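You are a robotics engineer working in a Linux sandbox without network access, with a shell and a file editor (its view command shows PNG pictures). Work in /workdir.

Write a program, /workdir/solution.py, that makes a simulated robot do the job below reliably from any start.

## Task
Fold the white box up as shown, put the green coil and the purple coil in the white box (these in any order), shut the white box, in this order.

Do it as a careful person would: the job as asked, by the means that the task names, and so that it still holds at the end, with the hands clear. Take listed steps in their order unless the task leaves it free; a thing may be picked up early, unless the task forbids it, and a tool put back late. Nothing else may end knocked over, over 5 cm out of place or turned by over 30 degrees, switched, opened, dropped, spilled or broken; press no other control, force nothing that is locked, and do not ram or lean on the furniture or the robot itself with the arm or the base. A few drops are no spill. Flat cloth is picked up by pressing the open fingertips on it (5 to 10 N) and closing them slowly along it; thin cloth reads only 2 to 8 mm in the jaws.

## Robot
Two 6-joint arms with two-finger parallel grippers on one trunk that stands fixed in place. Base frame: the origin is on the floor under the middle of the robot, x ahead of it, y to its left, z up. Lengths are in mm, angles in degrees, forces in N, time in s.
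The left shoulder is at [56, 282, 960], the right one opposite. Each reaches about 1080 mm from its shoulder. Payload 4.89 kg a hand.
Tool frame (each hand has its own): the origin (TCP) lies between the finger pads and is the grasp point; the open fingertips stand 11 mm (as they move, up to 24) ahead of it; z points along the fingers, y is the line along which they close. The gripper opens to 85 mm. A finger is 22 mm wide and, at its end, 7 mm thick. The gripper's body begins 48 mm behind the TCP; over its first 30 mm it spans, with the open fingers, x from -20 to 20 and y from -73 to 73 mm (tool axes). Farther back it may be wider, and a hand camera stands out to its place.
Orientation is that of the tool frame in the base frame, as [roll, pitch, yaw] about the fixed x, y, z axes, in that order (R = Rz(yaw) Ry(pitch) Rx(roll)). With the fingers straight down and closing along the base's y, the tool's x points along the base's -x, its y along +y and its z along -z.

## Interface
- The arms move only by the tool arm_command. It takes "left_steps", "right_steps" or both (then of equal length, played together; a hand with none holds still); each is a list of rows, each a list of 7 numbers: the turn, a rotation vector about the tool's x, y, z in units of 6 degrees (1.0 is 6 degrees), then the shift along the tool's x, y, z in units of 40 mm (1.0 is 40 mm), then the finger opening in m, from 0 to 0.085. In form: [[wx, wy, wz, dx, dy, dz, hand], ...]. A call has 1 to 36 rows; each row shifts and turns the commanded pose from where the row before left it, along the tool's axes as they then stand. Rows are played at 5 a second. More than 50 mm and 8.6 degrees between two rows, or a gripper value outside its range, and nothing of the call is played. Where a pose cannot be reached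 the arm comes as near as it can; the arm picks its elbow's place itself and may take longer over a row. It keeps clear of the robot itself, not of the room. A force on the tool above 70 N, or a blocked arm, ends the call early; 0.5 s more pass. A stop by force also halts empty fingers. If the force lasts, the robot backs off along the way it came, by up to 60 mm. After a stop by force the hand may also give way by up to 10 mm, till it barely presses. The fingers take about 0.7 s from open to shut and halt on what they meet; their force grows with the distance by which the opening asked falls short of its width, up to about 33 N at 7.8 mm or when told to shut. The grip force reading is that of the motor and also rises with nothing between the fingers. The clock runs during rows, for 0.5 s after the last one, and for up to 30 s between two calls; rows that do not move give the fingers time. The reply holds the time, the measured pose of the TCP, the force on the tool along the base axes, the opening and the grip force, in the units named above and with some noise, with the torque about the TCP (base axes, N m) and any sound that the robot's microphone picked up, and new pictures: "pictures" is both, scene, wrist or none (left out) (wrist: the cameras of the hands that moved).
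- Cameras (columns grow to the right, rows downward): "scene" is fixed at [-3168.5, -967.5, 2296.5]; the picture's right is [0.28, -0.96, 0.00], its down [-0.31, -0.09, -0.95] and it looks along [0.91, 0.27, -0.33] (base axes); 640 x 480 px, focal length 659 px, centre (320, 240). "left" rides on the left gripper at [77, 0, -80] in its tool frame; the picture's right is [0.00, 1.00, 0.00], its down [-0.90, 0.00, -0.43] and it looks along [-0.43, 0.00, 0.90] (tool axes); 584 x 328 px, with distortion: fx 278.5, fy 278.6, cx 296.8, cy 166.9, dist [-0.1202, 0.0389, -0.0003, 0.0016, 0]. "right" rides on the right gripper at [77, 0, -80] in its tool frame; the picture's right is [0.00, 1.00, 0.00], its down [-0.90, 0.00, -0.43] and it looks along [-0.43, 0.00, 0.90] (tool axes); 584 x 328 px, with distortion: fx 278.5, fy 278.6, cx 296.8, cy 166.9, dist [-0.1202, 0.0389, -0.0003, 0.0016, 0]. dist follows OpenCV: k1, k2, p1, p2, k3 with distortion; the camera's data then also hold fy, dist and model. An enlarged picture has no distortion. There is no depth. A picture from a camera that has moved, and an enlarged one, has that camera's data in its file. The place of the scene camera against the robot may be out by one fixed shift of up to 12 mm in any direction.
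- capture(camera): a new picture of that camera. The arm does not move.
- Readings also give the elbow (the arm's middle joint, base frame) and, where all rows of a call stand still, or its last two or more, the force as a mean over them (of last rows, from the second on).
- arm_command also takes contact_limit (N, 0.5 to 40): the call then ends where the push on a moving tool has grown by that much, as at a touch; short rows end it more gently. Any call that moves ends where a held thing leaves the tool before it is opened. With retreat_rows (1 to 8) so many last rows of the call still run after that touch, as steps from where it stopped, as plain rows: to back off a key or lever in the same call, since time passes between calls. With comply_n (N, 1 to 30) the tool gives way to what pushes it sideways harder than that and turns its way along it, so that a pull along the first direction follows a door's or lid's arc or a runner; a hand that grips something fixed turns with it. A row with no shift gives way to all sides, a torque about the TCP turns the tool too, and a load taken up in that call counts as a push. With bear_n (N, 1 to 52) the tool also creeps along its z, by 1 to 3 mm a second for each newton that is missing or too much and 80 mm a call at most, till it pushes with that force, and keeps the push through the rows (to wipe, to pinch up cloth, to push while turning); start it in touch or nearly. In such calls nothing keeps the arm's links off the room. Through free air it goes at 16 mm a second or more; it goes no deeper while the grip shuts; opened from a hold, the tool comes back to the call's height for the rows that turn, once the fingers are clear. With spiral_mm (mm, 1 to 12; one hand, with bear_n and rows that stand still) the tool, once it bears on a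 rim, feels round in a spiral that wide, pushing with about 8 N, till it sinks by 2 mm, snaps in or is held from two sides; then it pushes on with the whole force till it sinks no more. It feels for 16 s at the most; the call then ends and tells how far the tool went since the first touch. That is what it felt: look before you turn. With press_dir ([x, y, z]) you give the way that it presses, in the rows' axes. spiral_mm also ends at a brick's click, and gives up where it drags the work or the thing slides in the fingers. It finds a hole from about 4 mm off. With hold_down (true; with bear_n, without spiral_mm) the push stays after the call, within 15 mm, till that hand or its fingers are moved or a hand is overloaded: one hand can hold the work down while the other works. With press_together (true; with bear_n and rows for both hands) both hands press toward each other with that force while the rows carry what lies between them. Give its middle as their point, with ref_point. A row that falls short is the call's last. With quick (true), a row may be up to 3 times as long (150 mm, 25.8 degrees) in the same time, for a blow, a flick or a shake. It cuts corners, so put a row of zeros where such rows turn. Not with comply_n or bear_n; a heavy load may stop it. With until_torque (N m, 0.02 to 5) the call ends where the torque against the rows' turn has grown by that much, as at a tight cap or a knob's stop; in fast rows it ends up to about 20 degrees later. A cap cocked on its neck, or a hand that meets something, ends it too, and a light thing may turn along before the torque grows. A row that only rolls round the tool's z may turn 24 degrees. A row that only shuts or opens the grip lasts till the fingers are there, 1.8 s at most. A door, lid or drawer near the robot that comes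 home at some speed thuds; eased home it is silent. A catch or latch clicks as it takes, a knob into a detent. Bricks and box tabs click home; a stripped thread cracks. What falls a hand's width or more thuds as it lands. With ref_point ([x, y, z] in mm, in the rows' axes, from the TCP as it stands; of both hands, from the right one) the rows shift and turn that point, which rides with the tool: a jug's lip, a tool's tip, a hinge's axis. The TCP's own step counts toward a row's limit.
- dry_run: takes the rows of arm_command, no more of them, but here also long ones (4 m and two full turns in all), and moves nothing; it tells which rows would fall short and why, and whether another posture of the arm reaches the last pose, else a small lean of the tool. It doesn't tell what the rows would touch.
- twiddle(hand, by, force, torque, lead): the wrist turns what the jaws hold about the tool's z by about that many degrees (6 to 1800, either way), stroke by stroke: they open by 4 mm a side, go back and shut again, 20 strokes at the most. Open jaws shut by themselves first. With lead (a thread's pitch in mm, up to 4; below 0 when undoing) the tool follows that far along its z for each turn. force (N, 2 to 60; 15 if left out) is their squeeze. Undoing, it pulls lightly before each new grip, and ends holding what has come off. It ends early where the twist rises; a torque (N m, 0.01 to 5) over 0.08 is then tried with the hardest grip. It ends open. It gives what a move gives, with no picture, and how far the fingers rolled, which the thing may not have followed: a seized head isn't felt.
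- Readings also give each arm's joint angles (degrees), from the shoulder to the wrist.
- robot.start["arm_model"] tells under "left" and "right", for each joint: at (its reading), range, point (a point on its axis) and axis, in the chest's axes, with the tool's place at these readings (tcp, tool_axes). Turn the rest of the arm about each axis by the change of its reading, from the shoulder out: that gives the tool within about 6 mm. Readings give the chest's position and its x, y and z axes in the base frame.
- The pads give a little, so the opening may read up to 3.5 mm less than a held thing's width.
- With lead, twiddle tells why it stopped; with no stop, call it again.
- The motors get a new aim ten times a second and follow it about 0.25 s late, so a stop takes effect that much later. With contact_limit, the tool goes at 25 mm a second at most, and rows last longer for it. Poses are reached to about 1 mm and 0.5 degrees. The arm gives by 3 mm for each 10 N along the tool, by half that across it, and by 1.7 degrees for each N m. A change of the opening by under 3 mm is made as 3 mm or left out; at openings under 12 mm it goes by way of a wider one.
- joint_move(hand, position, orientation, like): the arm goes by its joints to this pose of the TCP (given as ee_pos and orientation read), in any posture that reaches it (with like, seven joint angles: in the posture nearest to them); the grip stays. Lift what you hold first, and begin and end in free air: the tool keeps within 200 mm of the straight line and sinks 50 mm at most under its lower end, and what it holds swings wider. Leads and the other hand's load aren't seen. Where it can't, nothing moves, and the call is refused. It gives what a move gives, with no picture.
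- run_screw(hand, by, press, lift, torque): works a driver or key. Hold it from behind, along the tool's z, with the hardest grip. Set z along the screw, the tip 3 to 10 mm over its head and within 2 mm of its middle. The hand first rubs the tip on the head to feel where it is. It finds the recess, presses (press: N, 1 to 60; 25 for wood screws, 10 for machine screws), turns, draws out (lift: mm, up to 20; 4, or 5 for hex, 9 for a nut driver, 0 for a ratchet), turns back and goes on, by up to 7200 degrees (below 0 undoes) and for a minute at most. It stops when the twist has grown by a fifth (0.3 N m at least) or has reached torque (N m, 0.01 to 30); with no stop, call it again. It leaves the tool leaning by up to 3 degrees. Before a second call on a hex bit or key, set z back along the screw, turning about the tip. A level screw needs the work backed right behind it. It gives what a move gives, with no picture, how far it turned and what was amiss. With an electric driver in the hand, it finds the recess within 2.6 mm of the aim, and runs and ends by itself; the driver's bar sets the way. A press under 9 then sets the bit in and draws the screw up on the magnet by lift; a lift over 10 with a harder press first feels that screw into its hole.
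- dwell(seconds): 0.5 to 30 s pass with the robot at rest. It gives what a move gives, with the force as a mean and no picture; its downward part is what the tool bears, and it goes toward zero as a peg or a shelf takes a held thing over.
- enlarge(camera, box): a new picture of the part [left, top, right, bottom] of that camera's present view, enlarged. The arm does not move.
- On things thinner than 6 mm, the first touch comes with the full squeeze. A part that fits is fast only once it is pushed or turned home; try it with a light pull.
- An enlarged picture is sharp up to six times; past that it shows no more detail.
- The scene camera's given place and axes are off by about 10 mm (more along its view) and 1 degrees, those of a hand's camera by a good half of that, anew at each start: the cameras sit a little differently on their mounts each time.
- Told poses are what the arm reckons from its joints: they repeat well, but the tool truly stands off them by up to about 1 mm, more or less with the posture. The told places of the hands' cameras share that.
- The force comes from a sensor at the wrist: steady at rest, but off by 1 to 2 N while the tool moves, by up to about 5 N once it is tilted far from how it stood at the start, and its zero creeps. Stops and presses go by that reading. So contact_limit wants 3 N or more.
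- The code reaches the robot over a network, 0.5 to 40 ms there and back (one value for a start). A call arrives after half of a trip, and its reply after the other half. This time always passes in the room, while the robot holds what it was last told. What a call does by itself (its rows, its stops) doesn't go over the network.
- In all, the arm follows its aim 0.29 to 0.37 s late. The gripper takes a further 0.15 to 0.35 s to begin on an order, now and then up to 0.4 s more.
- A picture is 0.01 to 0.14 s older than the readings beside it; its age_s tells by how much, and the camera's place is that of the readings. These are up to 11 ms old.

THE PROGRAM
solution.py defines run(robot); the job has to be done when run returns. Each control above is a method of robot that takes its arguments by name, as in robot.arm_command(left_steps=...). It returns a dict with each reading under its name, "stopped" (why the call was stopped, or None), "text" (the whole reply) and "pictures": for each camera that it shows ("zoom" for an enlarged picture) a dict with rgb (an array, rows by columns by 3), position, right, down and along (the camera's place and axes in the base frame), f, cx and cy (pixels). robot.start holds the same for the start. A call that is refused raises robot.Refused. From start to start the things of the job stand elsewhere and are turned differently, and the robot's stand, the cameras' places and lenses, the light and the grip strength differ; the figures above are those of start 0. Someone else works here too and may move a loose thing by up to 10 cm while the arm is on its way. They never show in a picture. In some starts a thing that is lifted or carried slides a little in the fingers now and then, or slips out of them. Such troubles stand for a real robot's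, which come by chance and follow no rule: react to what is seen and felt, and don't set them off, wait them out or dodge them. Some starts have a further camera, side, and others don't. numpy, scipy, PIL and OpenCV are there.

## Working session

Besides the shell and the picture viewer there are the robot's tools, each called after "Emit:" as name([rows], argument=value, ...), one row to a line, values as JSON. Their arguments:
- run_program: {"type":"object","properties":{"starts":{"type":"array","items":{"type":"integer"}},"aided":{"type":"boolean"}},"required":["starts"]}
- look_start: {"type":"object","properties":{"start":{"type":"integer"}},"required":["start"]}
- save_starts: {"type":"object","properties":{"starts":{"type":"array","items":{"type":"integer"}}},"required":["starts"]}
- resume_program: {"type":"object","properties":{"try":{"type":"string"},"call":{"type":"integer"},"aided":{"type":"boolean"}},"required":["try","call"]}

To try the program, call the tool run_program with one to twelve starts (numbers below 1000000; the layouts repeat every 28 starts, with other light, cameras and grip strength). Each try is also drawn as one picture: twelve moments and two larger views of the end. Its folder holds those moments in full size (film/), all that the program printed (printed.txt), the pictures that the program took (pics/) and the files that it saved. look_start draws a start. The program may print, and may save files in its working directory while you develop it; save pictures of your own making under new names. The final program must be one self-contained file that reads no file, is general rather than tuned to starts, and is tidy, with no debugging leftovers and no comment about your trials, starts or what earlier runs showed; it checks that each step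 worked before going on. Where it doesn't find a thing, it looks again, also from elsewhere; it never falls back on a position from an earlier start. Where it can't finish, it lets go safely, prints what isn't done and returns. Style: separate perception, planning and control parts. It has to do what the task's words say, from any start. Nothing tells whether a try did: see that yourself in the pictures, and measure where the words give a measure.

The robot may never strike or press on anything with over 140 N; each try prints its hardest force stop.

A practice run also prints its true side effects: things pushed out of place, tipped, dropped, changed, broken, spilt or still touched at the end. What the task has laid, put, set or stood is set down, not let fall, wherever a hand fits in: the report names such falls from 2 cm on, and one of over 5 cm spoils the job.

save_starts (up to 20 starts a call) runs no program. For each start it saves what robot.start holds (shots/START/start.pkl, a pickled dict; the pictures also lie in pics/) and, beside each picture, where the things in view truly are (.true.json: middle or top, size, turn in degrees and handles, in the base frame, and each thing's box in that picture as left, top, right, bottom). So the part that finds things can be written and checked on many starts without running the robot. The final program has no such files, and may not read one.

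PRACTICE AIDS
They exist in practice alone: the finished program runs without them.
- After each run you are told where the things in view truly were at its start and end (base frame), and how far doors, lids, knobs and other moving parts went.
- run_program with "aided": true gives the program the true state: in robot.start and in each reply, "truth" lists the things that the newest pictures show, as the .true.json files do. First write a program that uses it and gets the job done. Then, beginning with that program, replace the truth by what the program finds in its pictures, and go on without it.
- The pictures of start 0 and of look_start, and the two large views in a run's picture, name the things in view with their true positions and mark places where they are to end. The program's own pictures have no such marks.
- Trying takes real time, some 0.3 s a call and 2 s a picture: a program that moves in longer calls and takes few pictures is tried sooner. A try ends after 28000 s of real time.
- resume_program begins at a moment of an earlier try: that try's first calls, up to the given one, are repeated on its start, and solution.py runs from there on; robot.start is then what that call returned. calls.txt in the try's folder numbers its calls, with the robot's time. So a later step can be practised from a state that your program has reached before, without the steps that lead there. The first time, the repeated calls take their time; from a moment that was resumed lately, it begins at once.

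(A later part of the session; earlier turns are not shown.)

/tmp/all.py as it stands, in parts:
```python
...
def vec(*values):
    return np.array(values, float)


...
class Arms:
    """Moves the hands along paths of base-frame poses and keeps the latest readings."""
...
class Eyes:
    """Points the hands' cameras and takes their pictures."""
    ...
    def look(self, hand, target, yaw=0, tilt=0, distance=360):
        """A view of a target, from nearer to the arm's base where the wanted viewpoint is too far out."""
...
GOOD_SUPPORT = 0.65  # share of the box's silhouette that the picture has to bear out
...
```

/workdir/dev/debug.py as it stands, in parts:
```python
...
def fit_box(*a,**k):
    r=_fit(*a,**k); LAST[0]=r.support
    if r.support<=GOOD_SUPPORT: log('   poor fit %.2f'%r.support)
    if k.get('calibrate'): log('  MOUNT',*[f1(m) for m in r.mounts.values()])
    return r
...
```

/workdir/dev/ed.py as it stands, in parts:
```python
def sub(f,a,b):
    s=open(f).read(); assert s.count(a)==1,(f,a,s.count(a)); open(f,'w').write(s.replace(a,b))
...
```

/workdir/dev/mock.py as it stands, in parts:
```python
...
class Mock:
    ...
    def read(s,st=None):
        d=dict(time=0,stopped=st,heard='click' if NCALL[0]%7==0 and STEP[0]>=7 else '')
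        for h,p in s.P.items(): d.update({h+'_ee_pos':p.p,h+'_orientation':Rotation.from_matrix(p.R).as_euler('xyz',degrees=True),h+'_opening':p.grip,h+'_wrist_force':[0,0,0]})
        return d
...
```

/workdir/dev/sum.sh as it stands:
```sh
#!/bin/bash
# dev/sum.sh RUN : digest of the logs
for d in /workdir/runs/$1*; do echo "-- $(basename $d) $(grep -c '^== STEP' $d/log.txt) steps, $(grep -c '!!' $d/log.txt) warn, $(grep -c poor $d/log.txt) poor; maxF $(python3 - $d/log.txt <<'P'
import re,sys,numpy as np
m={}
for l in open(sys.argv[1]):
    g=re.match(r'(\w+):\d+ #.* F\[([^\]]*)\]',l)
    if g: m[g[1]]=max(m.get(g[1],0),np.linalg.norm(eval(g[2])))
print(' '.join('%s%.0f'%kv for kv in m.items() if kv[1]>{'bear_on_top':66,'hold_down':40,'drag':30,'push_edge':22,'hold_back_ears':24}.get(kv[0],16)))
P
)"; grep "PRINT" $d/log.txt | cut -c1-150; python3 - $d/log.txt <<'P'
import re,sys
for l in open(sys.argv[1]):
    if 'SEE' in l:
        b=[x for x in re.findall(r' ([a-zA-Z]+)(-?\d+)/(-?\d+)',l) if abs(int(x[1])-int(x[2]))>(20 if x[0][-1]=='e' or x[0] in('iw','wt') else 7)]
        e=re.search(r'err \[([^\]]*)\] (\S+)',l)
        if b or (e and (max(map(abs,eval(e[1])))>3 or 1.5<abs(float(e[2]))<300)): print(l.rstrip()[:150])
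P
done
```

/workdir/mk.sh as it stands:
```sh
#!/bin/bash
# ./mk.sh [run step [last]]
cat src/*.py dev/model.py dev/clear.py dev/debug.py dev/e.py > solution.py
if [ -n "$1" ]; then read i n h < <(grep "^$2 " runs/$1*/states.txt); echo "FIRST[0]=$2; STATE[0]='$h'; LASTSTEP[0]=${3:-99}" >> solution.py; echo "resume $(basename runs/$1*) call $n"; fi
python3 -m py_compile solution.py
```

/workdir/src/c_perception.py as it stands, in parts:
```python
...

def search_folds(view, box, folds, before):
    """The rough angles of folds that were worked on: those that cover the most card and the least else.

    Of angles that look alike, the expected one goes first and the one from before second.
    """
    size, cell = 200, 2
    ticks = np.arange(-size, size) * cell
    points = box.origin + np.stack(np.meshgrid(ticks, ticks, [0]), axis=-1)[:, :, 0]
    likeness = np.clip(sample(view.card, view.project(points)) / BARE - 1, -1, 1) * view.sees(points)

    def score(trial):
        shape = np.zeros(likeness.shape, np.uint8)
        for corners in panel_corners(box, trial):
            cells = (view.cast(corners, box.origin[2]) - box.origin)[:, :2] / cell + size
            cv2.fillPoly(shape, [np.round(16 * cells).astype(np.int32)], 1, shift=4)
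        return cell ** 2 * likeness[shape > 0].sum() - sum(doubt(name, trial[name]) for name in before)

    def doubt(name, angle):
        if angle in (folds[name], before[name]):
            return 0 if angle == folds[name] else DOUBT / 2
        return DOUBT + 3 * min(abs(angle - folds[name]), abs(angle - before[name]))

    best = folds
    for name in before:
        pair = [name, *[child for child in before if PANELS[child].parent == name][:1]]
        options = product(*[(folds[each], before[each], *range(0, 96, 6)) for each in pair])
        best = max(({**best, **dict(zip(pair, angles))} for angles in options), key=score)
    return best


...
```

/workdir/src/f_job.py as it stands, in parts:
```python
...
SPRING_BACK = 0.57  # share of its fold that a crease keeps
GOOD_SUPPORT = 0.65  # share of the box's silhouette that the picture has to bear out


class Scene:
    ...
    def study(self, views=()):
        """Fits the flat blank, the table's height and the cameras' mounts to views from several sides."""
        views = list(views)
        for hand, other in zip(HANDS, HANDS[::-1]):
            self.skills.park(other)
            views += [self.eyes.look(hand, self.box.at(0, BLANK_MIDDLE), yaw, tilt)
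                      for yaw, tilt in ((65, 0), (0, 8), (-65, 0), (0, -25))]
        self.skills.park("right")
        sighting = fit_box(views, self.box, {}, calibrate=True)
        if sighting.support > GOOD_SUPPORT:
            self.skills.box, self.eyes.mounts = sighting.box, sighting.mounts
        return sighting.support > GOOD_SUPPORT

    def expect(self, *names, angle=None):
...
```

```bash
cd /workdir && cat dev/ed.py; ls start0/pics; ls runs | head -12
```

```text
def sub(f,a,b):
    s=open(f).read(); assert s.count(a)==1,(f,a,s.count(a)); open(f,'w').write(s.replace(a,b))
def between(f,a,b,new):
    s=open(f).read(); assert s.count(a)==1,(f,a,s.count(a)); i=s.index(a); j=s.index(b,i); open(f,'w').write(s[:i]+new+s[j:])
G,B,C,P,S,J=['/workdir/src/'+n+'.py' for n in 'a_geometry b_control c_perception d_planning e_skills f_job'.split()]
000_left.json
000_left.png
000_right.json
000_right.png
000_scene.json
000_scene.png
003_start2
004_start2
005_start2
006_start2
007_start15
008_start2
009_start2
010_start2
011_start2
012_start2
013_start2
014_start2
```

View /workdir/pics/rect.png

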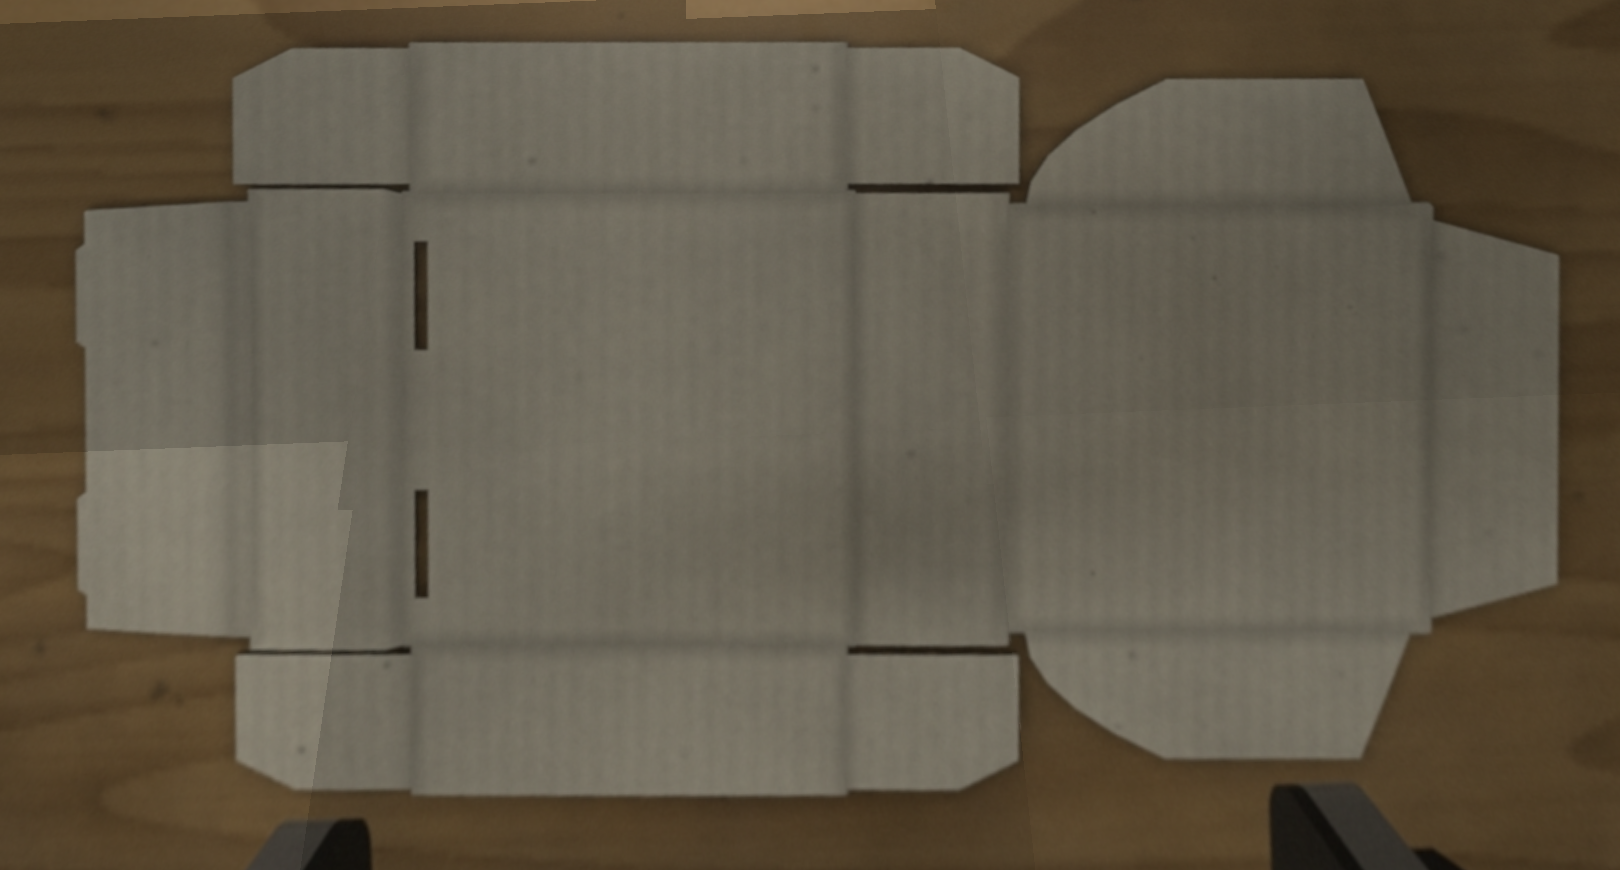

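```bash
cd /workdir && cat > dev/e.py <<'E'
def run(robot):
    arms=Arms(robot); eyes=Eyes(arms)
    v=eyes.look('left',vec(1020,150,830),tilt=-50,distance=330)
    r=robot.enlarge(camera='left',box=[130,10,460,230])
E
./mk.sh
```

```text
(no output)
```

Emit:
resume_program(try="060_start30", call=6)

```text
start 30: the program ran to its end; ended at 11 s after 3 calls; force stops 0; side effects: none; picture: runs/062_start30/film.png
truly, at the start (base frame, mm): white box middle [804.0, 107.0, 741.0], turned -2.0 degrees; coil middle [717.0, -217.0, 752.0], turned 16.0 degrees; white box inside top [804.0, 109.0, 743.0], turned -2.0 degrees; coil middle [910.0, -164.0, 752.0], turned 82.0 degrees; white box left lid wing middle [720.0, 312.0, 741.0], turned to 0.0 degrees (shut 90.0, open 0.0); white box left back ear middle [706.0, 212.0, 741.0], turned to 0.0 degrees (shut 90.0, open 0.0); white box lid middle [812.0, 306.0, 741.0], turned to 0.0 degrees (shut 90.0, open 0.0); white box back wall middle [808.0, 209.0, 741.0], turned to -0.0 degrees (shut 90.0, open 0.0); white box lid flap middle [815.0, 398.0, 741.0], turned to 0.0 degrees (shut 90.0, open 0.0); white box left side middle [702.0, 111.0, 741.0], turned to -0.0 degrees (shut 90.0, open 0.0); white box right lid wing middle [903.0, 306.0, 741.0], turned to 0.0 degrees (shut 90.0, open 0.0); white box right back ear middle [910.0, 205.0, 741.0], turned to 0.0 degrees (shut 90.0, open 0.0); white box inner wall middle [798.0, -53.0, 741.0], turned to 0.0 degrees (shut 90.0, open 0.0); white box left front ear middle [699.0, 8.0, 741.0], turned to -0.0 degrees (shut 90.0, open 0.0); white box wall top middle [799.0, -24.0, 741.0], turned to -0.0 degrees (shut 90.0, open 0.0); white box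 right side middle [906.0, 103.0, 741.0], turned to -0.0 degrees (shut 90.0, open 0.0)
truly, at the end (base frame, mm): white box middle [804.0, 107.0, 741.0], turned -2.0 degrees; coil middle [717.0, -217.0, 752.0], turned 16.0 degrees; white box inside top [804.0, 109.0, 743.0], turned -2.0 degrees; coil middle [910.0, -164.0, 752.0], turned 82.0 degrees; white box back wall middle [808.0, 209.0, 741.0], turned to -0.0 degrees (shut 90.0, open 0.0); white box right side middle [906.0, 103.0, 741.0], turned to -0.0 degrees (shut 90.0, open 0.0); white box right back ear middle [910.0, 205.0, 741.0], turned to 0.0 degrees (shut 90.0, open 0.0); white box left side middle [702.0, 111.0, 741.0], turned to -0.0 degrees (shut 90.0, open 0.0); white box left back ear middle [706.0, 212.0, 741.0], turned to 0.0 degrees (shut 90.0, open 0.0); white box front wall middle [801.0, 5.0, 741.0], turned to -0.0 degrees (shut 90.0, open 0.0); white box lid middle [812.0, 306.0, 741.0], turned to 0.0 degrees (shut 90.0, open 0.0); white box right front ear middle [902.0, 1.0, 741.0], turned to -0.0 degrees (shut 90.0, open 0.0); leaflet middle [1068.0, 89.0, 873.0], turned -92.0 degrees; white box right lid wing middle [903.0, 306.0, 741.0], turned to 0.0 degrees (shut 90.0, open 0.0); white box wall top middle [799.0, -24.0, 741.0], turned to -0.0 degrees (shut 90.0, open 0.0); white box left front ear middle [699.0, 8.0, 741.0], turned to -0.0 degrees (shut 90.0, open 0.0)
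truly, parts that move: white box left lid wing turns from 90 (shut) to 0 (open) degrees: 0 at the start, 0 to 0 on the way, 0 at the end; white box left back ear turns from 90 (shut) to 0 (open) degrees: 0 at the start, 0 to 0 on the way, 0 at the end; white box lid turns from 90 (shut) to 0 (open) degrees: 0 at the start, 0 to 0 on the way, 0 at the end; white box back wall turns from 90 (shut) to 0 (open) degrees: -0 at the start, -0 to -0 on the way, -0 at the end; white box lid flap turns from 90 (shut) to 0 (open) degrees: 0 at the start, 0 to 0 on the way, 0 at the end; white box left side turns from 90 (shut) to 0 (open) degrees: -0 at the start, -0 to -0 on the way, -0 at the end; white box right lid wing turns from 90 (shut) to 0 (open) degrees: 0 at the start, 0 to 0 on the way, 0 at the end; white box right back ear turns from 90 (shut) to 0 (open) degrees: 0 at the start, 0 to 0 on the way, 0 at the end
```

```bash
cd /workdir && : > dev/e.py; ls runs/062_start30/pics; cp $(ls runs/062_start30/pics/*zoom*.png | tail -1) pics/sheet.png
```

```text
008_right.json
008_right.png
011_left.json
011_left.png
012_zoom.json
012_zoom.png
```

View /workdir/pics/sheet.png

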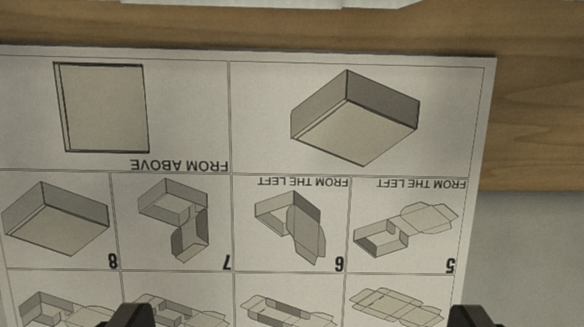

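```bash
cd /workdir && python3 - <<'E'
exec(open('dev/ed.py').read())
sub(J,'''GOOD_SUPPORT = 0.65  # share of the box's silhouette that the picture has to bear out
''','')
sub(J,'''        if sighting.support > GOOD_SUPPORT:
            self.skills.box, self.eyes.mounts = sighting.box, sighting.mounts
        return sighting.support > GOOD_SUPPORT
''','''        if is_convincing(sighting):
            self.skills.box, self.eyes.mounts = sighting.box, sighting.mounts
        return is_convincing(sighting)
''')
sub(J,'''                if sighting.support > GOOD_SUPPORT:
''','''                if is_convincing(sighting):
''')
sub(C,'''def search_folds(''','''def is_convincing(sighting):
    """Whether the pictures bear out enough of the silhouette; that of a shut box is partly brown cut edge."""
    return sighting.support > (0.5 if sighting.folds.get("lid", 0) > 75 else 0.65)


def search_folds(''')
sub('dev/debug.py','r.support<=GOOD_SUPPORT','not is_convincing(r)')
E
grep -n GOOD_SUPPORT src/*.py dev/*.py; ./mk.sh
```

```text
(no output)
```

Emit:
run_program(starts=[45,46,47,49,50,51,54,55], aided=true)

```text
start 45: the program ran to its end; ended at 1048 s after 428 calls; force stops 0; side effects: none; picture: runs/063_start45/film.png
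truly, at the start (base frame, mm): white box middle [860.0, 315.0, 741.0], turned 5.0 degrees; coil middle [934.0, 74.0, 752.0], turned -23.0 degrees; white box inside top [860.0, 317.0, 743.0], turned 5.0 degrees; coil middle [823.0, 16.0, 752.0], turned -105.0 degrees; white box left lid wing middle [750.0, 509.0, 741.0], turned to 0.0 degrees (shut 90.0, open 0.0); white box left back ear middle [749.0, 408.0, 741.0], turned to 0.0 degrees (shut 90.0, open 0.0); white box left side middle [758.0, 306.0, 741.0], turned to -0.0 degrees (shut 90.0, open 0.0); white box lid middle [842.0, 514.0, 741.0], turned to 0.0 degrees (shut 90.0, open 0.0); white box back wall middle [851.0, 417.0, 741.0], turned to -0.0 degrees (shut 90.0, open 0.0); white box lid flap middle [834.0, 606.0, 741.0], turned to 0.0 degrees (shut 90.0, open 0.0); white box left front ear middle [767.0, 204.0, 741.0], turned to -0.0 degrees (shut 90.0, open 0.0); white box right lid wing middle [933.0, 525.0, 741.0], turned to 0.0 degrees (shut 90.0, open 0.0); white box right back ear middle [952.0, 426.0, 741.0], turned to 0.0 degrees (shut 90.0, open 0.0); white box front wall middle [869.0, 213.0, 741.0], turned to -0.0 degrees (shut 90.0, open 0.0); white box right side middle [961.0, 325.0, 741.0], turned to -0.0 degrees (shut 90.0, open 0.0)
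truly, at the end (base frame, mm): carton middle [690.0, -550.0, 744.0], turned -88.0 degrees; white box back wall middle [736.0, 177.0, 767.0], turned to 87.7 degrees (shut 90.0, open 0.0); white box left lid wing middle [662.0, 109.0, 771.0], turned to 97.8 degrees (shut 90.0, open 0.0); white box left side middle [655.0, 105.0, 767.0], turned to 90.4 degrees (shut 90.0, open 0.0); white box lid middle [732.0, 107.0, 790.0], turned to 94.1 degrees (shut 90.0, open 0.0)
truly, parts that move: white box left lid wing turns from 90 (shut) to 0 (open) degrees: 0 at the start, -1.2 to 164.5 on the way, 97.8 at the end; white box left back ear turns from 90 (shut) to 0 (open) degrees: 0 at the start, -38.7 to 161 on the way, 89.5 at the end; white box left side turns from 90 (shut) to 0 (open) degrees: -0 at the start, -0.4 to 149.3 on the way, 90.4 at the end; white box lid turns from 90 (shut) to 0 (open) degrees: 0 at the start, -0.3 to 94.1 on the way, 94.1 at the end; white box back wall turns from 90 (shut) to 0 (open) degrees: -0 at the start, -0.2 to 90.7 on the way, 87.7 at the end; white box lid flap turns from 90 (shut) to 0 (open) degrees: 0 at the start, 0 to 122.2 on the way, 85.6 at the end; white box left front ear turns from 90 (shut) to 0 (open) degrees: -0 at the start, -38.8 to 160.8 on the way, 89.6 at the end; white box right lid wing turns from 90 (shut) to 0 (open) degrees: 0 at the start, 0 to 166.4 on the way, 97.4 at the end
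The box is folded, holds both coils and is shut.

start 46: the program ran to its end; ended at 1053 s after 439 calls; force stops 0; side effects: none; picture: runs/063_start46/film.png
truly, at the start (base frame, mm): white box middle [845.0, 276.0, 741.0], turned 28.0 degrees; coil middle [868.0, -11.0, 752.0], turned 10.0 degrees; white box inside top [844.0, 277.0, 743.0], turned 28.0 degrees; coil middle [730.0, -121.0, 752.0], turned 149.0 degrees; white box left back ear middle [707.0, 317.0, 741.0], turned to 0.0 degrees (shut 90.0, open 0.0); white box left lid wing middle [669.0, 411.0, 741.0], turned to 0.0 degrees (shut 90.0, open 0.0); white box left side middle [755.0, 227.0, 741.0], turned to -0.0 degrees (shut 90.0, open 0.0); white box lid middle [751.0, 451.0, 741.0], turned to 0.0 degrees (shut 90.0, open 0.0); white box back wall middle [797.0, 366.0, 741.0], turned to -0.0 degrees (shut 90.0, open 0.0); carton middle [690.0, -500.0, 744.0], turned -88.0 degrees; white box lid flap middle [707.0, 532.0, 741.0], turned to 0.0 degrees (shut 90.0, open 0.0); white box left front ear middle [804.0, 137.0, 741.0], turned to -0.0 degrees (shut 90.0, open 0.0)
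truly, at the end (base frame, mm): white box middle [732.0, 99.0, 741.0], turned 0.0 degrees; coil middle [701.0, 101.0, 755.0], turned 9.0 degrees; white box inside top [732.0, 101.0, 743.0], turned 0.0 degrees; coil middle [766.0, 101.0, 755.0], turned 150.0 degrees; carton middle [690.0, -500.0, 744.0], turned -88.0 degrees; white box left back ear middle [685.0, 172.0, 767.0], turned to 91.5 degrees (shut 90.0, open 0.0); white box back wall middle [732.0, 177.0, 767.0], turned to 87.7 degrees (shut 90.0, open 0.0); white box left lid wing middle [662.0, 103.0, 772.0], turned to 96.5 degrees (shut 90.0, open 0.0); white box right back ear middle [780.0, 172.0, 767.0], turned to 91.6 degrees (shut 90.0, open 0.0); white box left side middle [656.0, 99.0, 767.0], turned to 90.6 degrees (shut 90.0, open 0.0); white box lid middle [732.0, 106.0, 792.0], turned to 92.8 degrees (shut 90.0, open 0.0)
truly, parts that move: white box left back ear turns from 90 (shut) to 0 (open) degrees: 0 at the start, -27.9 to 162.2 on the way, 91.5 at the end; white box left lid wing turns from 90 (shut) to 0 (open) degrees: 0 at the start, -0.6 to 162.4 on the way, 96.5 at the end; white box left side turns from 90 (shut) to 0 (open) degrees: -0 at the start, -0.3 to 146.8 on the way, 90.6 at the end; white box lid turns from 90 (shut) to 0 (open) degrees: 0 at the start, -0.1 to 92.9 on the way, 92.8 at the end; white box back wall turns from 90 (shut) to 0 (open) degrees: -0 at the start, -0.2 to 90.7 on the way, 87.7 at the end; white box lid flap turns from 90 (shut) to 0 (open) degrees: 0 at the start, 0 to 121.4 on the way, 86.9 at the end; white box left front ear turns from 90 (shut) to 0 (open) degrees: -0 at the start, -27.9 to 161.8 on the way, 89.6 at the end; white box right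 side turns from 90 (shut) to 0 (open) degrees: -0 at the start, -0 to 146.2 on the way, 90.8 at the end
The box is folded, holds both coils and is shut.

start 47: the program ran to its end; ended at 1026 s after 431 calls; force stops 1, the hardest at 70 N; side effects: none; picture: runs/063_start47/film.png
truly, at the start (base frame, mm): white box middle [773.0, 176.0, 741.0], turned 0.0 degrees; coil middle [805.0, -236.0, 752.0], turned 105.0 degrees; white box inside top [773.0, 177.0, 743.0], turned 0.0 degrees; coil middle [972.0, -4.0, 752.0], turned -103.0 degrees; white box left back ear middle [670.0, 277.0, 741.0], turned to 0.0 degrees (shut 90.0, open 0.0); white box left lid wing middle [680.0, 377.0, 741.0], turned to 0.0 degrees (shut 90.0, open 0.0); white box left side middle [670.0, 175.0, 741.0], turned to -0.0 degrees (shut 90.0, open 0.0); white box back wall middle [772.0, 278.0, 741.0], turned to -0.0 degrees (shut 90.0, open 0.0); white box lid middle [771.0, 375.0, 741.0], turned to 0.0 degrees (shut 90.0, open 0.0); white box lid flap middle [771.0, 467.0, 741.0], turned to 0.0 degrees (shut 90.0, open 0.0); white box left front ear middle [671.0, 72.0, 741.0], turned to -0.0 degrees (shut 90.0, open 0.0); white box right lid wing middle [863.0, 378.0, 741.0], turned to 0.0 degrees (shut 90.0, open 0.0); white box right back ear middle [874.0, 278.0, 741.0], turned to 0.0 degrees (shut 90.0, open 0.0); white box front wall middle [773.0, 73.0, 741.0], turned to -0.0 degrees (shut 90.0, open 0.0); white box right side middle [875.0, 176.0, 741.0], turned to -0.0 degrees (shut 90.0, open 0.0); white box wall top middle [773.0, 44.0, 741.0], turned to -0.0 degrees (shut 90.0, open 0.0)
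truly, at the end (base frame, mm): white box middle [683.0, 98.0, 741.0], turned -2.0 degrees; coil middle [715.0, 99.0, 755.0], turned 103.0 degrees; white box inside top [683.0, 100.0, 743.0], turned -2.0 degrees; coil middle [653.0, 100.0, 755.0], turned -117.0 degrees; white box left back ear middle [637.0, 172.0, 767.0], turned to 91.4 degrees (shut 90.0, open 0.0); white box back wall middle [685.0, 176.0, 767.0], turned to 87.7 degrees (shut 90.0, open 0.0); carton middle [640.0, -600.0, 744.0], turned -88.0 degrees; white box right back ear middle [733.0, 170.0, 767.0], turned to 91.3 degrees (shut 90.0, open 0.0); white box left lid wing middle [613.0, 104.0, 773.0], turned to 96.1 degrees (shut 90.0, open 0.0); white box left side middle [607.0, 100.0, 767.0], turned to 90.6 degrees (shut 90.0, open 0.0); white box lid middle [683.0, 105.0, 792.0], turned to 92.5 degrees (shut 90.0, open 0.0)
truly, parts that move: white box left back ear turns from 90 (shut) to 0 (open) degrees: 0 at the start, -28.1 to 163.3 on the way, 91.4 at the end; white box left lid wing turns from 90 (shut) to 0 (open) degrees: 0 at the start, -0.4 to 161.6 on the way, 96.1 at the end; white box left side turns from 90 (shut) to 0 (open) degrees: -0 at the start, -0 to 146.9 on the way, 90.6 at the end; white box back wall turns from 90 (shut) to 0 (open) degrees: -0 at the start, -1 to 90.7 on the way, 87.7 at the end; white box lid turns from 90 (shut) to 0 (open) degrees: 0 at the start, -0.1 to 92.5 on the way, 92.5 at the end; white box lid flap turns from 90 (shut) to 0 (open) degrees: 0 at the start, 0 to 120.8 on the way, 87.3 at the end; white box left front ear turns from 90 (shut) to 0 (open) degrees: -0 at the start, -28.1 to 161.2 on the way, 89.6 at the end; white box right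 lid wing turns from 90 (shut) to 0 (open) degrees: 0 at the start, 0 to 162.3 on the way, 96.4 at the end
Trying again: the left hand was stopped: stopped in row 1 (right hand): the force on the tool passed its limit at 70 N (the readings are from after the stop); the commanded pose is now the measured one.
The box is folded, holds both coils and is shut.

start 49: the program ran to its end; ended at 983 s after 404 calls; force stops 0; side effects: none; picture: runs/063_start49/film.png
truly, at the start (base frame, mm): white box middle [761.0, 146.0, 741.0], turned 1.0 degrees; coil middle [916.0, -33.0, 752.0], turned 117.0 degrees; white box inside top [761.0, 148.0, 743.0], turned 1.0 degrees; coil middle [789.0, -116.0, 752.0], turned 45.0 degrees; white box left lid wing middle [666.0, 347.0, 741.0], turned to 0.0 degrees (shut 90.0, open 0.0); white box left back ear middle [657.0, 246.0, 741.0], turned to 0.0 degrees (shut 90.0, open 0.0); white box lid middle [757.0, 346.0, 741.0], turned to 0.0 degrees (shut 90.0, open 0.0); white box left side middle [659.0, 144.0, 741.0], turned to -0.0 degrees (shut 90.0, open 0.0); white box back wall middle [759.0, 249.0, 741.0], turned to -0.0 degrees (shut 90.0, open 0.0); carton middle [690.0, -550.0, 744.0], turned -88.0 degrees; white box inner wall middle [764.0, -13.0, 741.0], turned to 0.0 degrees (shut 90.0, open 0.0); white box left front ear middle [661.0, 42.0, 741.0], turned to -0.0 degrees (shut 90.0, open 0.0); white box lid flap middle [755.0, 438.0, 741.0], turned to 0.0 degrees (shut 90.0, open 0.0); white box wall top middle [764.0, 15.0, 741.0], turned to -0.0 degrees (shut 90.0, open 0.0); white box front wall middle [763.0, 44.0, 741.0], turned to -0.0 degrees (shut 90.0, open 0.0); white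 box right lid wing middle [848.0, 351.0, 741.0], turned to 0.0 degrees (shut 90.0, open 0.0)
truly, at the end (base frame, mm): white box middle [732.0, 102.0, 741.0], turned 0.0 degrees; coil middle [699.0, 104.0, 755.0], turned 116.0 degrees; white box inside top [732.0, 103.0, 743.0], turned 0.0 degrees; coil middle [763.0, 103.0, 755.0], turned 44.0 degrees; carton middle [690.0, -550.0, 744.0], turned -88.0 degrees; white box left back ear middle [685.0, 174.0, 767.0], turned to 91.9 degrees (shut 90.0, open 0.0); white box back wall middle [732.0, 179.0, 767.0], turned to 87.5 degrees (shut 90.0, open 0.0); white box left lid wing middle [662.0, 105.0, 777.0], turned to 97.6 degrees (shut 90.0, open 0.0); white box left side middle [655.0, 102.0, 767.0], turned to 90.7 degrees (shut 90.0, open 0.0); white box lid middle [732.0, 109.0, 796.0], turned to 89.5 degrees (shut 90.0, open 0.0)
truly, parts that move: white box left lid wing turns from 90 (shut) to 0 (open) degrees: 0 at the start, -0.9 to 164.1 on the way, 97.6 at the end; white box left back ear turns from 90 (shut) to 0 (open) degrees: 0 at the start, -27.9 to 161.8 on the way, 91.9 at the end; white box lid turns from 90 (shut) to 0 (open) degrees: 0 at the start, 0 to 89.5 on the way, 89.5 at the end; white box left side turns from 90 (shut) to 0 (open) degrees: -0 at the start, -0.7 to 146.8 on the way, 90.7 at the end; white box back wall turns from 90 (shut) to 0 (open) degrees: -0 at the start, -0.2 to 90.7 on the way, 87.5 at the end; white box inner wall turns from 90 (shut) to 0 (open) degrees: 0 at the start, 0 to 112.7 on the way, 89.4 at the end; white box left front ear turns from 90 (shut) to 0 (open) degrees: -0 at the start, -27.9 to 161.5 on the way, 89.6 at the end; white box lid flap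 turns from 90 (shut) to 0 (open) degrees: 0 at the start, 0 to 120.3 on the way, 89.7 at the end
The box is folded, holds both coils and is shut.

start 50: the program ran to its end; ended at 943 s after 383 calls; force stops 0; side effects: none; picture: runs/063_start50/film.png
truly, at the start (base frame, mm): white box middle [864.0, 292.0, 741.0], turned 2.0 degrees; coil middle [666.0, -72.0, 752.0], turned -109.0 degrees; white box inside top [864.0, 294.0, 743.0], turned 2.0 degrees; coil middle [907.0, -153.0, 752.0], turned 51.0 degrees; white box left back ear middle [758.0, 390.0, 741.0], turned to 0.0 degrees (shut 90.0, open 0.0); white box left side middle [762.0, 289.0, 741.0], turned to -0.0 degrees (shut 90.0, open 0.0); white box left lid wing middle [765.0, 491.0, 741.0], turned to 0.0 degrees (shut 90.0, open 0.0); white box left front ear middle [766.0, 186.0, 741.0], turned to -0.0 degrees (shut 90.0, open 0.0); carton middle [640.0, -550.0, 744.0], turned -88.0 degrees; white box back wall middle [860.0, 395.0, 741.0], turned to -0.0 degrees (shut 90.0, open 0.0); white box lid middle [856.0, 492.0, 741.0], turned to 0.0 degrees (shut 90.0, open 0.0)
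truly, at the end (base frame, mm): white box middle [683.0, 102.0, 741.0], turned -1.0 degrees; coil middle [650.0, 106.0, 755.0], turned 49.0 degrees; carton middle [640.0, -550.0, 744.0], turned -88.0 degrees; white box left back ear middle [636.0, 176.0, 767.0], turned to 91.2 degrees (shut 90.0, open 0.0); white box back wall middle [684.0, 180.0, 767.0], turned to 87.7 degrees (shut 90.0, open 0.0); white box right back ear middle [732.0, 174.0, 767.0], turned to 91.4 degrees (shut 90.0, open 0.0); white box left lid wing middle [613.0, 108.0, 773.0], turned to 97.5 degrees (shut 90.0, open 0.0); white box left side middle [606.0, 104.0, 767.0], turned to 90.6 degrees (shut 90.0, open 0.0); white box lid middle [683.0, 109.0, 792.0], turned to 92.7 degrees (shut 90.0, open 0.0)
truly, parts that move: white box left back ear turns from 90 (shut) to 0 (open) degrees: 0 at the start, -29.1 to 165 on the way, 91.2 at the end; white box left side turns from 90 (shut) to 0 (open) degrees: -0 at the start, -0 to 147.1 on the way, 90.6 at the end; white box left lid wing turns from 90 (shut) to 0 (open) degrees: 0 at the start, -0.7 to 164.2 on the way, 97.5 at the end; white box left front ear turns from 90 (shut) to 0 (open) degrees: -0 at the start, -29.2 to 162.3 on the way, 89.6 at the end; white box back wall turns from 90 (shut) to 0 (open) degrees: -0 at the start, -0.5 to 90.7 on the way, 87.7 at the end; white box lid turns from 90 (shut) to 0 (open) degrees: 0 at the start, 0 to 92.7 on the way, 92.7 at the end; white box front wall turns from 90 (shut) to 0 (open) degrees: -0 at the start, -0 to 92.7 on the way, 89.4 at the end; white box right side turns from 90 (shut) to 0 (open) degrees: -0 at the start, -0 to 146.3 on the way, 90.9 at the end
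The box is folded, holds both coils and is shut.

start 51: the program ran to its end; ended at 1049 s after 424 calls; force stops 0; side effects: none; picture: runs/063_start51/film.png
truly, at the start (base frame, mm): white box middle [812.0, 223.0, 741.0], turned 20.0 degrees; coil middle [855.0, -144.0, 752.0], turned 54.0 degrees; white box inside top [812.0, 225.0, 743.0], turned 20.0 degrees; coil middle [754.0, -56.0, 752.0], turned -135.0 degrees; white box left back ear middle [681.0, 283.0, 741.0], turned to 0.0 degrees (shut 90.0, open 0.0); white box left lid wing middle [656.0, 381.0, 741.0], turned to 0.0 degrees (shut 90.0, open 0.0); white box back wall middle [776.0, 319.0, 741.0], turned to -0.0 degrees (shut 90.0, open 0.0); white box lid middle [743.0, 410.0, 741.0], turned to 0.0 degrees (shut 90.0, open 0.0); white box left side middle [716.0, 187.0, 741.0], turned to -0.0 degrees (shut 90.0, open 0.0); white box lid flap middle [710.0, 496.0, 741.0], turned to 0.0 degrees (shut 90.0, open 0.0); white box right back ear middle [872.0, 354.0, 741.0], turned to 0.0 degrees (shut 90.0, open 0.0); white box right lid wing middle [827.0, 445.0, 741.0], turned to 0.0 degrees (shut 90.0, open 0.0); white box left front ear middle [752.0, 91.0, 741.0], turned to -0.0 degrees (shut 90.0, open 0.0); white box right side middle [908.0, 259.0, 741.0], turned to -0.0 degrees (shut 90.0, open 0.0); carton middle [690.0, -550.0, 744.0], turned -88.0 degrees; white box front wall middle [848.0, 127.0, 741.0], turned to -0.0 degrees (shut 90.0, open 0.0)
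truly, at the end (base frame, mm): carton middle [690.0, -550.0, 744.0], turned -88.0 degrees; white box back wall middle [736.0, 174.0, 767.0], turned to 87.6 degrees (shut 90.0, open 0.0); white box left lid wing middle [662.0, 104.0, 773.0], turned to 96.2 degrees (shut 90.0, open 0.0); white box left side middle [656.0, 100.0, 767.0], turned to 91.0 degrees (shut 90.0, open 0.0); white box lid middle [732.0, 103.0, 793.0], turned to 92.2 degrees (shut 90.0, open 0.0)
truly, parts that move: white box left back ear turns from 90 (shut) to 0 (open) degrees: 0 at the start, -27.9 to 160 on the way, 90.5 at the end; white box left lid wing turns from 90 (shut) to 0 (open) degrees: 0 at the start, -0.1 to 162.2 on the way, 96.2 at the end; white box back wall turns from 90 (shut) to 0 (open) degrees: -0 at the start, -1 to 90.7 on the way, 87.6 at the end; white box lid turns from 90 (shut) to 0 (open) degrees: 0 at the start, -0.1 to 92.2 on the way, 92.2 at the end; white box left side turns from 90 (shut) to 0 (open) degrees: -0 at the start, -0.6 to 146.8 on the way, 91 at the end; white box lid flap turns from 90 (shut) to 0 (open) degrees: 0 at the start, 0 to 121.2 on the way, 87.5 at the end; white box right back ear turns from 90 (shut) to 0 (open) degrees: 0 at the start, -25 to 160.8 on the way, 90.5 at the end; white box right lid wing turns from 90 (shut) to 0 (open) degrees: 0 at the start, 0 to 164.3 on the way, 97.2 at the end
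The box is folded, holds both coils and is shut.

start 54: the program ran to its end; ended at 1036 s after 420 calls; force stops 0; side effects: none; picture: runs/063_start54/film.png
truly, at the start (base frame, mm): white box middle [755.0, 78.0, 741.0], turned -18.0 degrees; coil middle [736.0, -208.0, 752.0], turned -119.0 degrees; white box inside top [756.0, 80.0, 743.0], turned -18.0 degrees; coil middle [990.0, 28.0, 752.0], turned 64.0 degrees; white box left back ear middle [689.0, 206.0, 741.0], turned to 0.0 degrees (shut 90.0, open 0.0); white box left side middle [658.0, 109.0, 741.0], turned to -0.0 degrees (shut 90.0, open 0.0); white box left lid wing middle [729.0, 299.0, 741.0], turned to 0.0 degrees (shut 90.0, open 0.0); white box inner wall middle [707.0, -74.0, 741.0], turned to 0.0 degrees (shut 90.0, open 0.0); white box wall top middle [716.0, -47.0, 741.0], turned to -0.0 degrees (shut 90.0, open 0.0); white box left front ear middle [627.0, 11.0, 741.0], turned to -0.0 degrees (shut 90.0, open 0.0); white box back wall middle [786.0, 175.0, 741.0], turned to -0.0 degrees (shut 90.0, open 0.0); white box front wall middle [724.0, -20.0, 741.0], turned to -0.0 degrees (shut 90.0, open 0.0); white box lid middle [816.0, 268.0, 741.0], turned to 0.0 degrees (shut 90.0, open 0.0); white box right front ear middle [821.0, -51.0, 741.0], turned to -0.0 degrees (shut 90.0, open 0.0); white box lid flap middle [843.0, 356.0, 741.0], turned to 0.0 degrees (shut 90.0, open 0.0)
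truly, at the end (base frame, mm): white box middle [729.0, 98.0, 741.0], turned -4.0 degrees; coil middle [763.0, 100.0, 755.0], turned -123.0 degrees; white box inside top [729.0, 100.0, 743.0], turned -4.0 degrees; coil middle [698.0, 103.0, 755.0], turned 41.0 degrees; white box left back ear middle [686.0, 175.0, 767.0], turned to 89.4 degrees (shut 90.0, open 0.0); white box back wall middle [734.0, 176.0, 767.0], turned to 87.5 degrees (shut 90.0, open 0.0); white box left lid wing middle [660.0, 107.0, 774.0], turned to 97.8 degrees (shut 90.0, open 0.0); white box left side middle [652.0, 104.0, 767.0], turned to 89.6 degrees (shut 90.0, open 0.0); white box right back ear middle [782.0, 168.0, 767.0], turned to 89.4 degrees (shut 90.0, open 0.0); white box lid middle [729.0, 106.0, 793.0], turned to 91.8 degrees (shut 90.0, open 0.0); carton middle [690.0, -650.0, 744.0], turned -88.0 degrees
truly, parts that move: white box left back ear turns from 90 (shut) to 0 (open) degrees: 0 at the start, -29.8 to 162.4 on the way, 89.4 at the end; white box left side turns from 90 (shut) to 0 (open) degrees: -0 at the start, -0.6 to 147.2 on the way, 89.6 at the end; white box left lid wing turns from 90 (shut) to 0 (open) degrees: 0 at the start, -0.3 to 164.6 on the way, 97.8 at the end; white box inner wall turns from 90 (shut) to 0 (open) degrees: 0 at the start, 0 to 119.4 on the way, 97.2 at the end; white box wall top turns from 90 (shut) to 0 (open) degrees: -0 at the start, -1.2 to 87 on the way, 81.9 at the end; white box left front ear turns from 90 (shut) to 0 (open) degrees: -0 at the start, -29.9 to 162.8 on the way, 89.6 at the end; white box back wall turns from 90 (shut) to 0 (open) degrees: -0 at the start, -0.7 to 90.7 on the way, 87.5 at the end; white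 box front wall turns from 90 (shut) to 0 (open) degrees: -0 at the start, -0.1 to 93 on the way, 89.5 at the end
The box is folded, holds both coils and is shut.

start 55: the program ran to its end; ended at 1000 s after 420 calls; force stops 0; side effects: none; picture: runs/063_start55/film.png
truly, at the start (base frame, mm): white box middle [820.0, 145.0, 741.0], turned -4.0 degrees; coil middle [653.0, 23.0, 752.0], turned 57.0 degrees; white box inside top [820.0, 147.0, 743.0], turned -4.0 degrees; coil middle [681.0, -73.0, 752.0], turned -87.0 degrees; carton middle [640.0, -500.0, 744.0], turned -88.0 degrees; white box left lid wing middle [743.0, 354.0, 741.0], turned to 0.0 degrees (shut 90.0, open 0.0); white box left back ear middle [725.0, 254.0, 741.0], turned to 0.0 degrees (shut 90.0, open 0.0); white box inner wall middle [809.0, -14.0, 741.0], turned to 0.0 degrees (shut 90.0, open 0.0); white box left side middle [718.0, 152.0, 741.0], turned to -0.0 degrees (shut 90.0, open 0.0); white box wall top middle [811.0, 15.0, 741.0], turned to -0.0 degrees (shut 90.0, open 0.0); white box lid middle [834.0, 344.0, 741.0], turned to 0.0 degrees (shut 90.0, open 0.0); white box back wall middle [827.0, 247.0, 741.0], turned to -0.0 degrees (shut 90.0, open 0.0); white box lid flap middle [840.0, 436.0, 741.0], turned to 0.0 degrees (shut 90.0, open 0.0); white box left front ear middle [712.0, 50.0, 741.0], turned to -0.0 degrees (shut 90.0, open 0.0); white box front wall middle [813.0, 43.0, 741.0], turned to -0.0 degrees (shut 90.0, open 0.0)
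truly, at the end (base frame, mm): carton middle [640.0, -500.0, 744.0], turned -88.0 degrees; white box back wall middle [690.0, 180.0, 767.0], turned to 87.7 degrees (shut 90.0, open 0.0); white box left lid wing middle [614.0, 113.0, 774.0], turned to 97.0 degrees (shut 90.0, open 0.0); white box left side middle [607.0, 110.0, 767.0], turned to 89.3 degrees (shut 90.0, open 0.0); white box lid middle [684.0, 110.0, 793.0], turned to 91.9 degrees (shut 90.0, open 0.0)
truly, parts that move: white box left lid wing turns from 90 (shut) to 0 (open) degrees: 0 at the start, 0 to 163.3 on the way, 97 at the end; white box left back ear turns from 90 (shut) to 0 (open) degrees: 0 at the start, -28.2 to 161.2 on the way, 91.2 at the end; white box inner wall turns from 90 (shut) to 0 (open) degrees: 0 at the start, 0 to 139.3 on the way, 96.2 at the end; white box left side turns from 90 (shut) to 0 (open) degrees: -0 at the start, -0.5 to 146.9 on the way, 89.3 at the end; white box wall top turns from 90 (shut) to 0 (open) degrees: -0 at the start, -1.2 to 89 on the way, 82.9 at the end; white box lid turns from 90 (shut) to 0 (open) degrees: 0 at the start, -0.1 to 91.9 on the way, 91.9 at the end; white box back wall turns from 90 (shut) to 0 (open) degrees: -0 at the start, -0.2 to 90.7 on the way, 87.7 at the end; white box lid flap turns from 90 (shut) to 0 (open) degrees: 0 at the start, 0 to 119.8 on the way, 87.8 at the end
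The box is folded, holds both coils and is shut.
```

```bash
cd /workdir; dev/sum.sh 063; grep -n -B8 -A12 "PRINT Trying" runs/063_start47/log.txt | cut -c1-190
```

```text
-- 063_start45 15 steps, 2 warn, 0 poor; maxF lift_edge19 fold19
  PRINT The box is folded, holds both coils and is shut.
-- 063_start46 15 steps, 4 warn, 3 poor; maxF lift_edge19 fold17
  PRINT The box is folded, holds both coils and is shut.
-- 063_start47 15 steps, 2 warn, 1 poor; maxF lift_edge17
  PRINT Trying again: the left hand was stopped: stopped in row 1 (right hand): the force on the tool passed its limit at 70 N (the readings are from 
  PRINT The box is folded, holds both coils and is shut.
  SEE [642.0,54.4,739.8] y0.1 err [0.0,0.4,-1.2] 0.1 sup0.92 ls88/87 rs87/86 fw24/48 wt0/39 iw68/68
-- 063_start49 15 steps, 2 warn, 0 poor; maxF lift_edge19
  PRINT The box is folded, holds both coils and is shut.
-- 063_start50 15 steps, 2 warn, 0 poor; maxF lift_edge19 fold16
  PRINT The box is folded, holds both coils and is shut.
-- 063_start51 15 steps, 2 warn, 0 poor; maxF lift_edge19
  PRINT The box is folded, holds both coils and is shut.
-- 063_start54 15 steps, 4 warn, 0 poor; maxF lift_edge18 fold17
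  PRINT The box is folded, holds both coils and is shut.
-- 063_start55 15 steps, 2 warn, 0 poor; maxF lift_edge19 fold16
  PRINT The box is folded, holds both coils and is shut.
176-roll_front:1005 #186 t=439 R p[625.1,32.4,790.1] e[0.4,0.1,1.7] F[-0.7,2.0,3.8] o37.5 | oF[-0.1,0.1,20.2]  
177-roll_front:1005 #187 t=441 R p[625.4,31.9,788.8] e[0.7,0.3,1.5] F[-0.6,2.5,3.0] o26.5 | oF[-0.4,-1.6,20.0]  
178-roll_front:1005 #188 t=444 R p[625.3,31.3,787.1] e[0.7,0.4,1.0] F[-0.4,2.5,3.5] o18.8 | oF[-0.3,-1.7,20.0]  
179-roll_front:1005 #190 t=447 R p[625.2,30.8,786.4] e[0.6,0.5,0.9] F[0.6,1.8,3.0] o12.8 | oF[-0.6,-1.4,20.0]  
180-lock_front:1022 #191 t=448 R p[624.7,30.5,786.0] e[0.1,0.2,0.5] F[0.4,1.8,1.4] o18.0 | oF[-0.4,-1.6,20.0]  
181-lock_front:1023 #192 t=451 R p[605.9,30.8,788.1] e[0.1,0.4,-0.5] F[3.3,4.2,-1.1] o18.0 | oF[-0.3,-1.7,20.1]  
182-lock_front:1026 #193 t=453 R p[605.7,30.3,788.2] e[-0.1,-0.1,-0.4] F[2.4,1.9,-0.5] o9.2 | oF[-0.2,-1.3,20.0]  
183-lock_front:1031 #195 t=455 L p[655.4,178.4,830.0] e[0.0,0.0,0.0] F[0.6,-0.5,-0.3] o74.0 | oF[0.6,1.0,-0.9] row 1 (right hand): F passed its limit at 70 N (th 
184:  PRINT Trying again: the left hand was stopped: stopped in row 1 (right hand): the force on the tool passed its limit at 70 N (the readings are from after the stop); the commanded pose 
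185-withdraw:793 #196 t=457 L p[655.2,178.3,830.2] e[-0.2,-0.1,0.2] F[0.4,-0.3,-0.3] o85.0 | oF[0.4,0.6,-1.2]  
186-park:776 #197 t=459 L p[655.2,178.2,969.9] e[0.0,-0.1,0.1] F[0.8,-0.8,-1.0] o85.0 | oF[0.3,0.7,-1.4]  
187-park:777 #198 t=464 L p[539.9,449.8,1000.4] e[-0.1,-0.2,0.6] F[1.0,-0.9,-0.5] o85.0 | oF[0.4,0.8,-1.4]  
188-withdraw:793 #199 t=466 R p[605.7,30.5,788.7] e[-0.1,0.2,0.4] F[0.6,1.1,-0.2] o27.2 | oF[0.8,-0.9,-0.6]  
189-park:776 #200 t=468 R p[605.6,30.4,969.4] e[-0.1,-0.1,-0.4] F[0.8,1.1,-1.8] o28.0 | oF[1.1,-0.5,-0.3]  
190-park:777 #201 t=471 R p[499.2,-340.0,1000.7] e[-0.8,0.0,0.9] F[0.3,0.1,-0.5] o85.0 | oF[0.9,-0.7,-0.2]  
191-look:616 #202 t=475 L p[703.7,142.8,978.4] e[0.6,0.2,-1.5] F[-0.3,0.4,-0.2] o85.0 | oF[0.2,0.2,-0.4]  
192-   poor fit 0.30
193-  SEE [642.0,54.4,739.8] y0.1 err [0.0,0.4,-1.2] 0.1 sup0.92 ls88/87 rs87/86 fw24/48 wt0/39 iw68/68
194-drag:816 #204 t=479 L p[642.2,104.2,859.9] e[0.3,-0.2,0.1] F[0.9,-0.6,0.0] o0.0 | oF[0.0,-0.2,-0.7]  
195-drag:816 #205 t=483 L p[641.7,105.1,776.7] e[-0.2,0.7,0.3] F[0.1,-1.1,0.4] o0.0 | oF[0.2,-0.4,-0.9]  
196-drag:817 #206 t=485 L p[642.0,104.9,766.6] e[0.1,0.5,-9.8] F[-3.0,0.7,11.2] o0.0 | oF[0.3,-0.1,-0.6]  
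```

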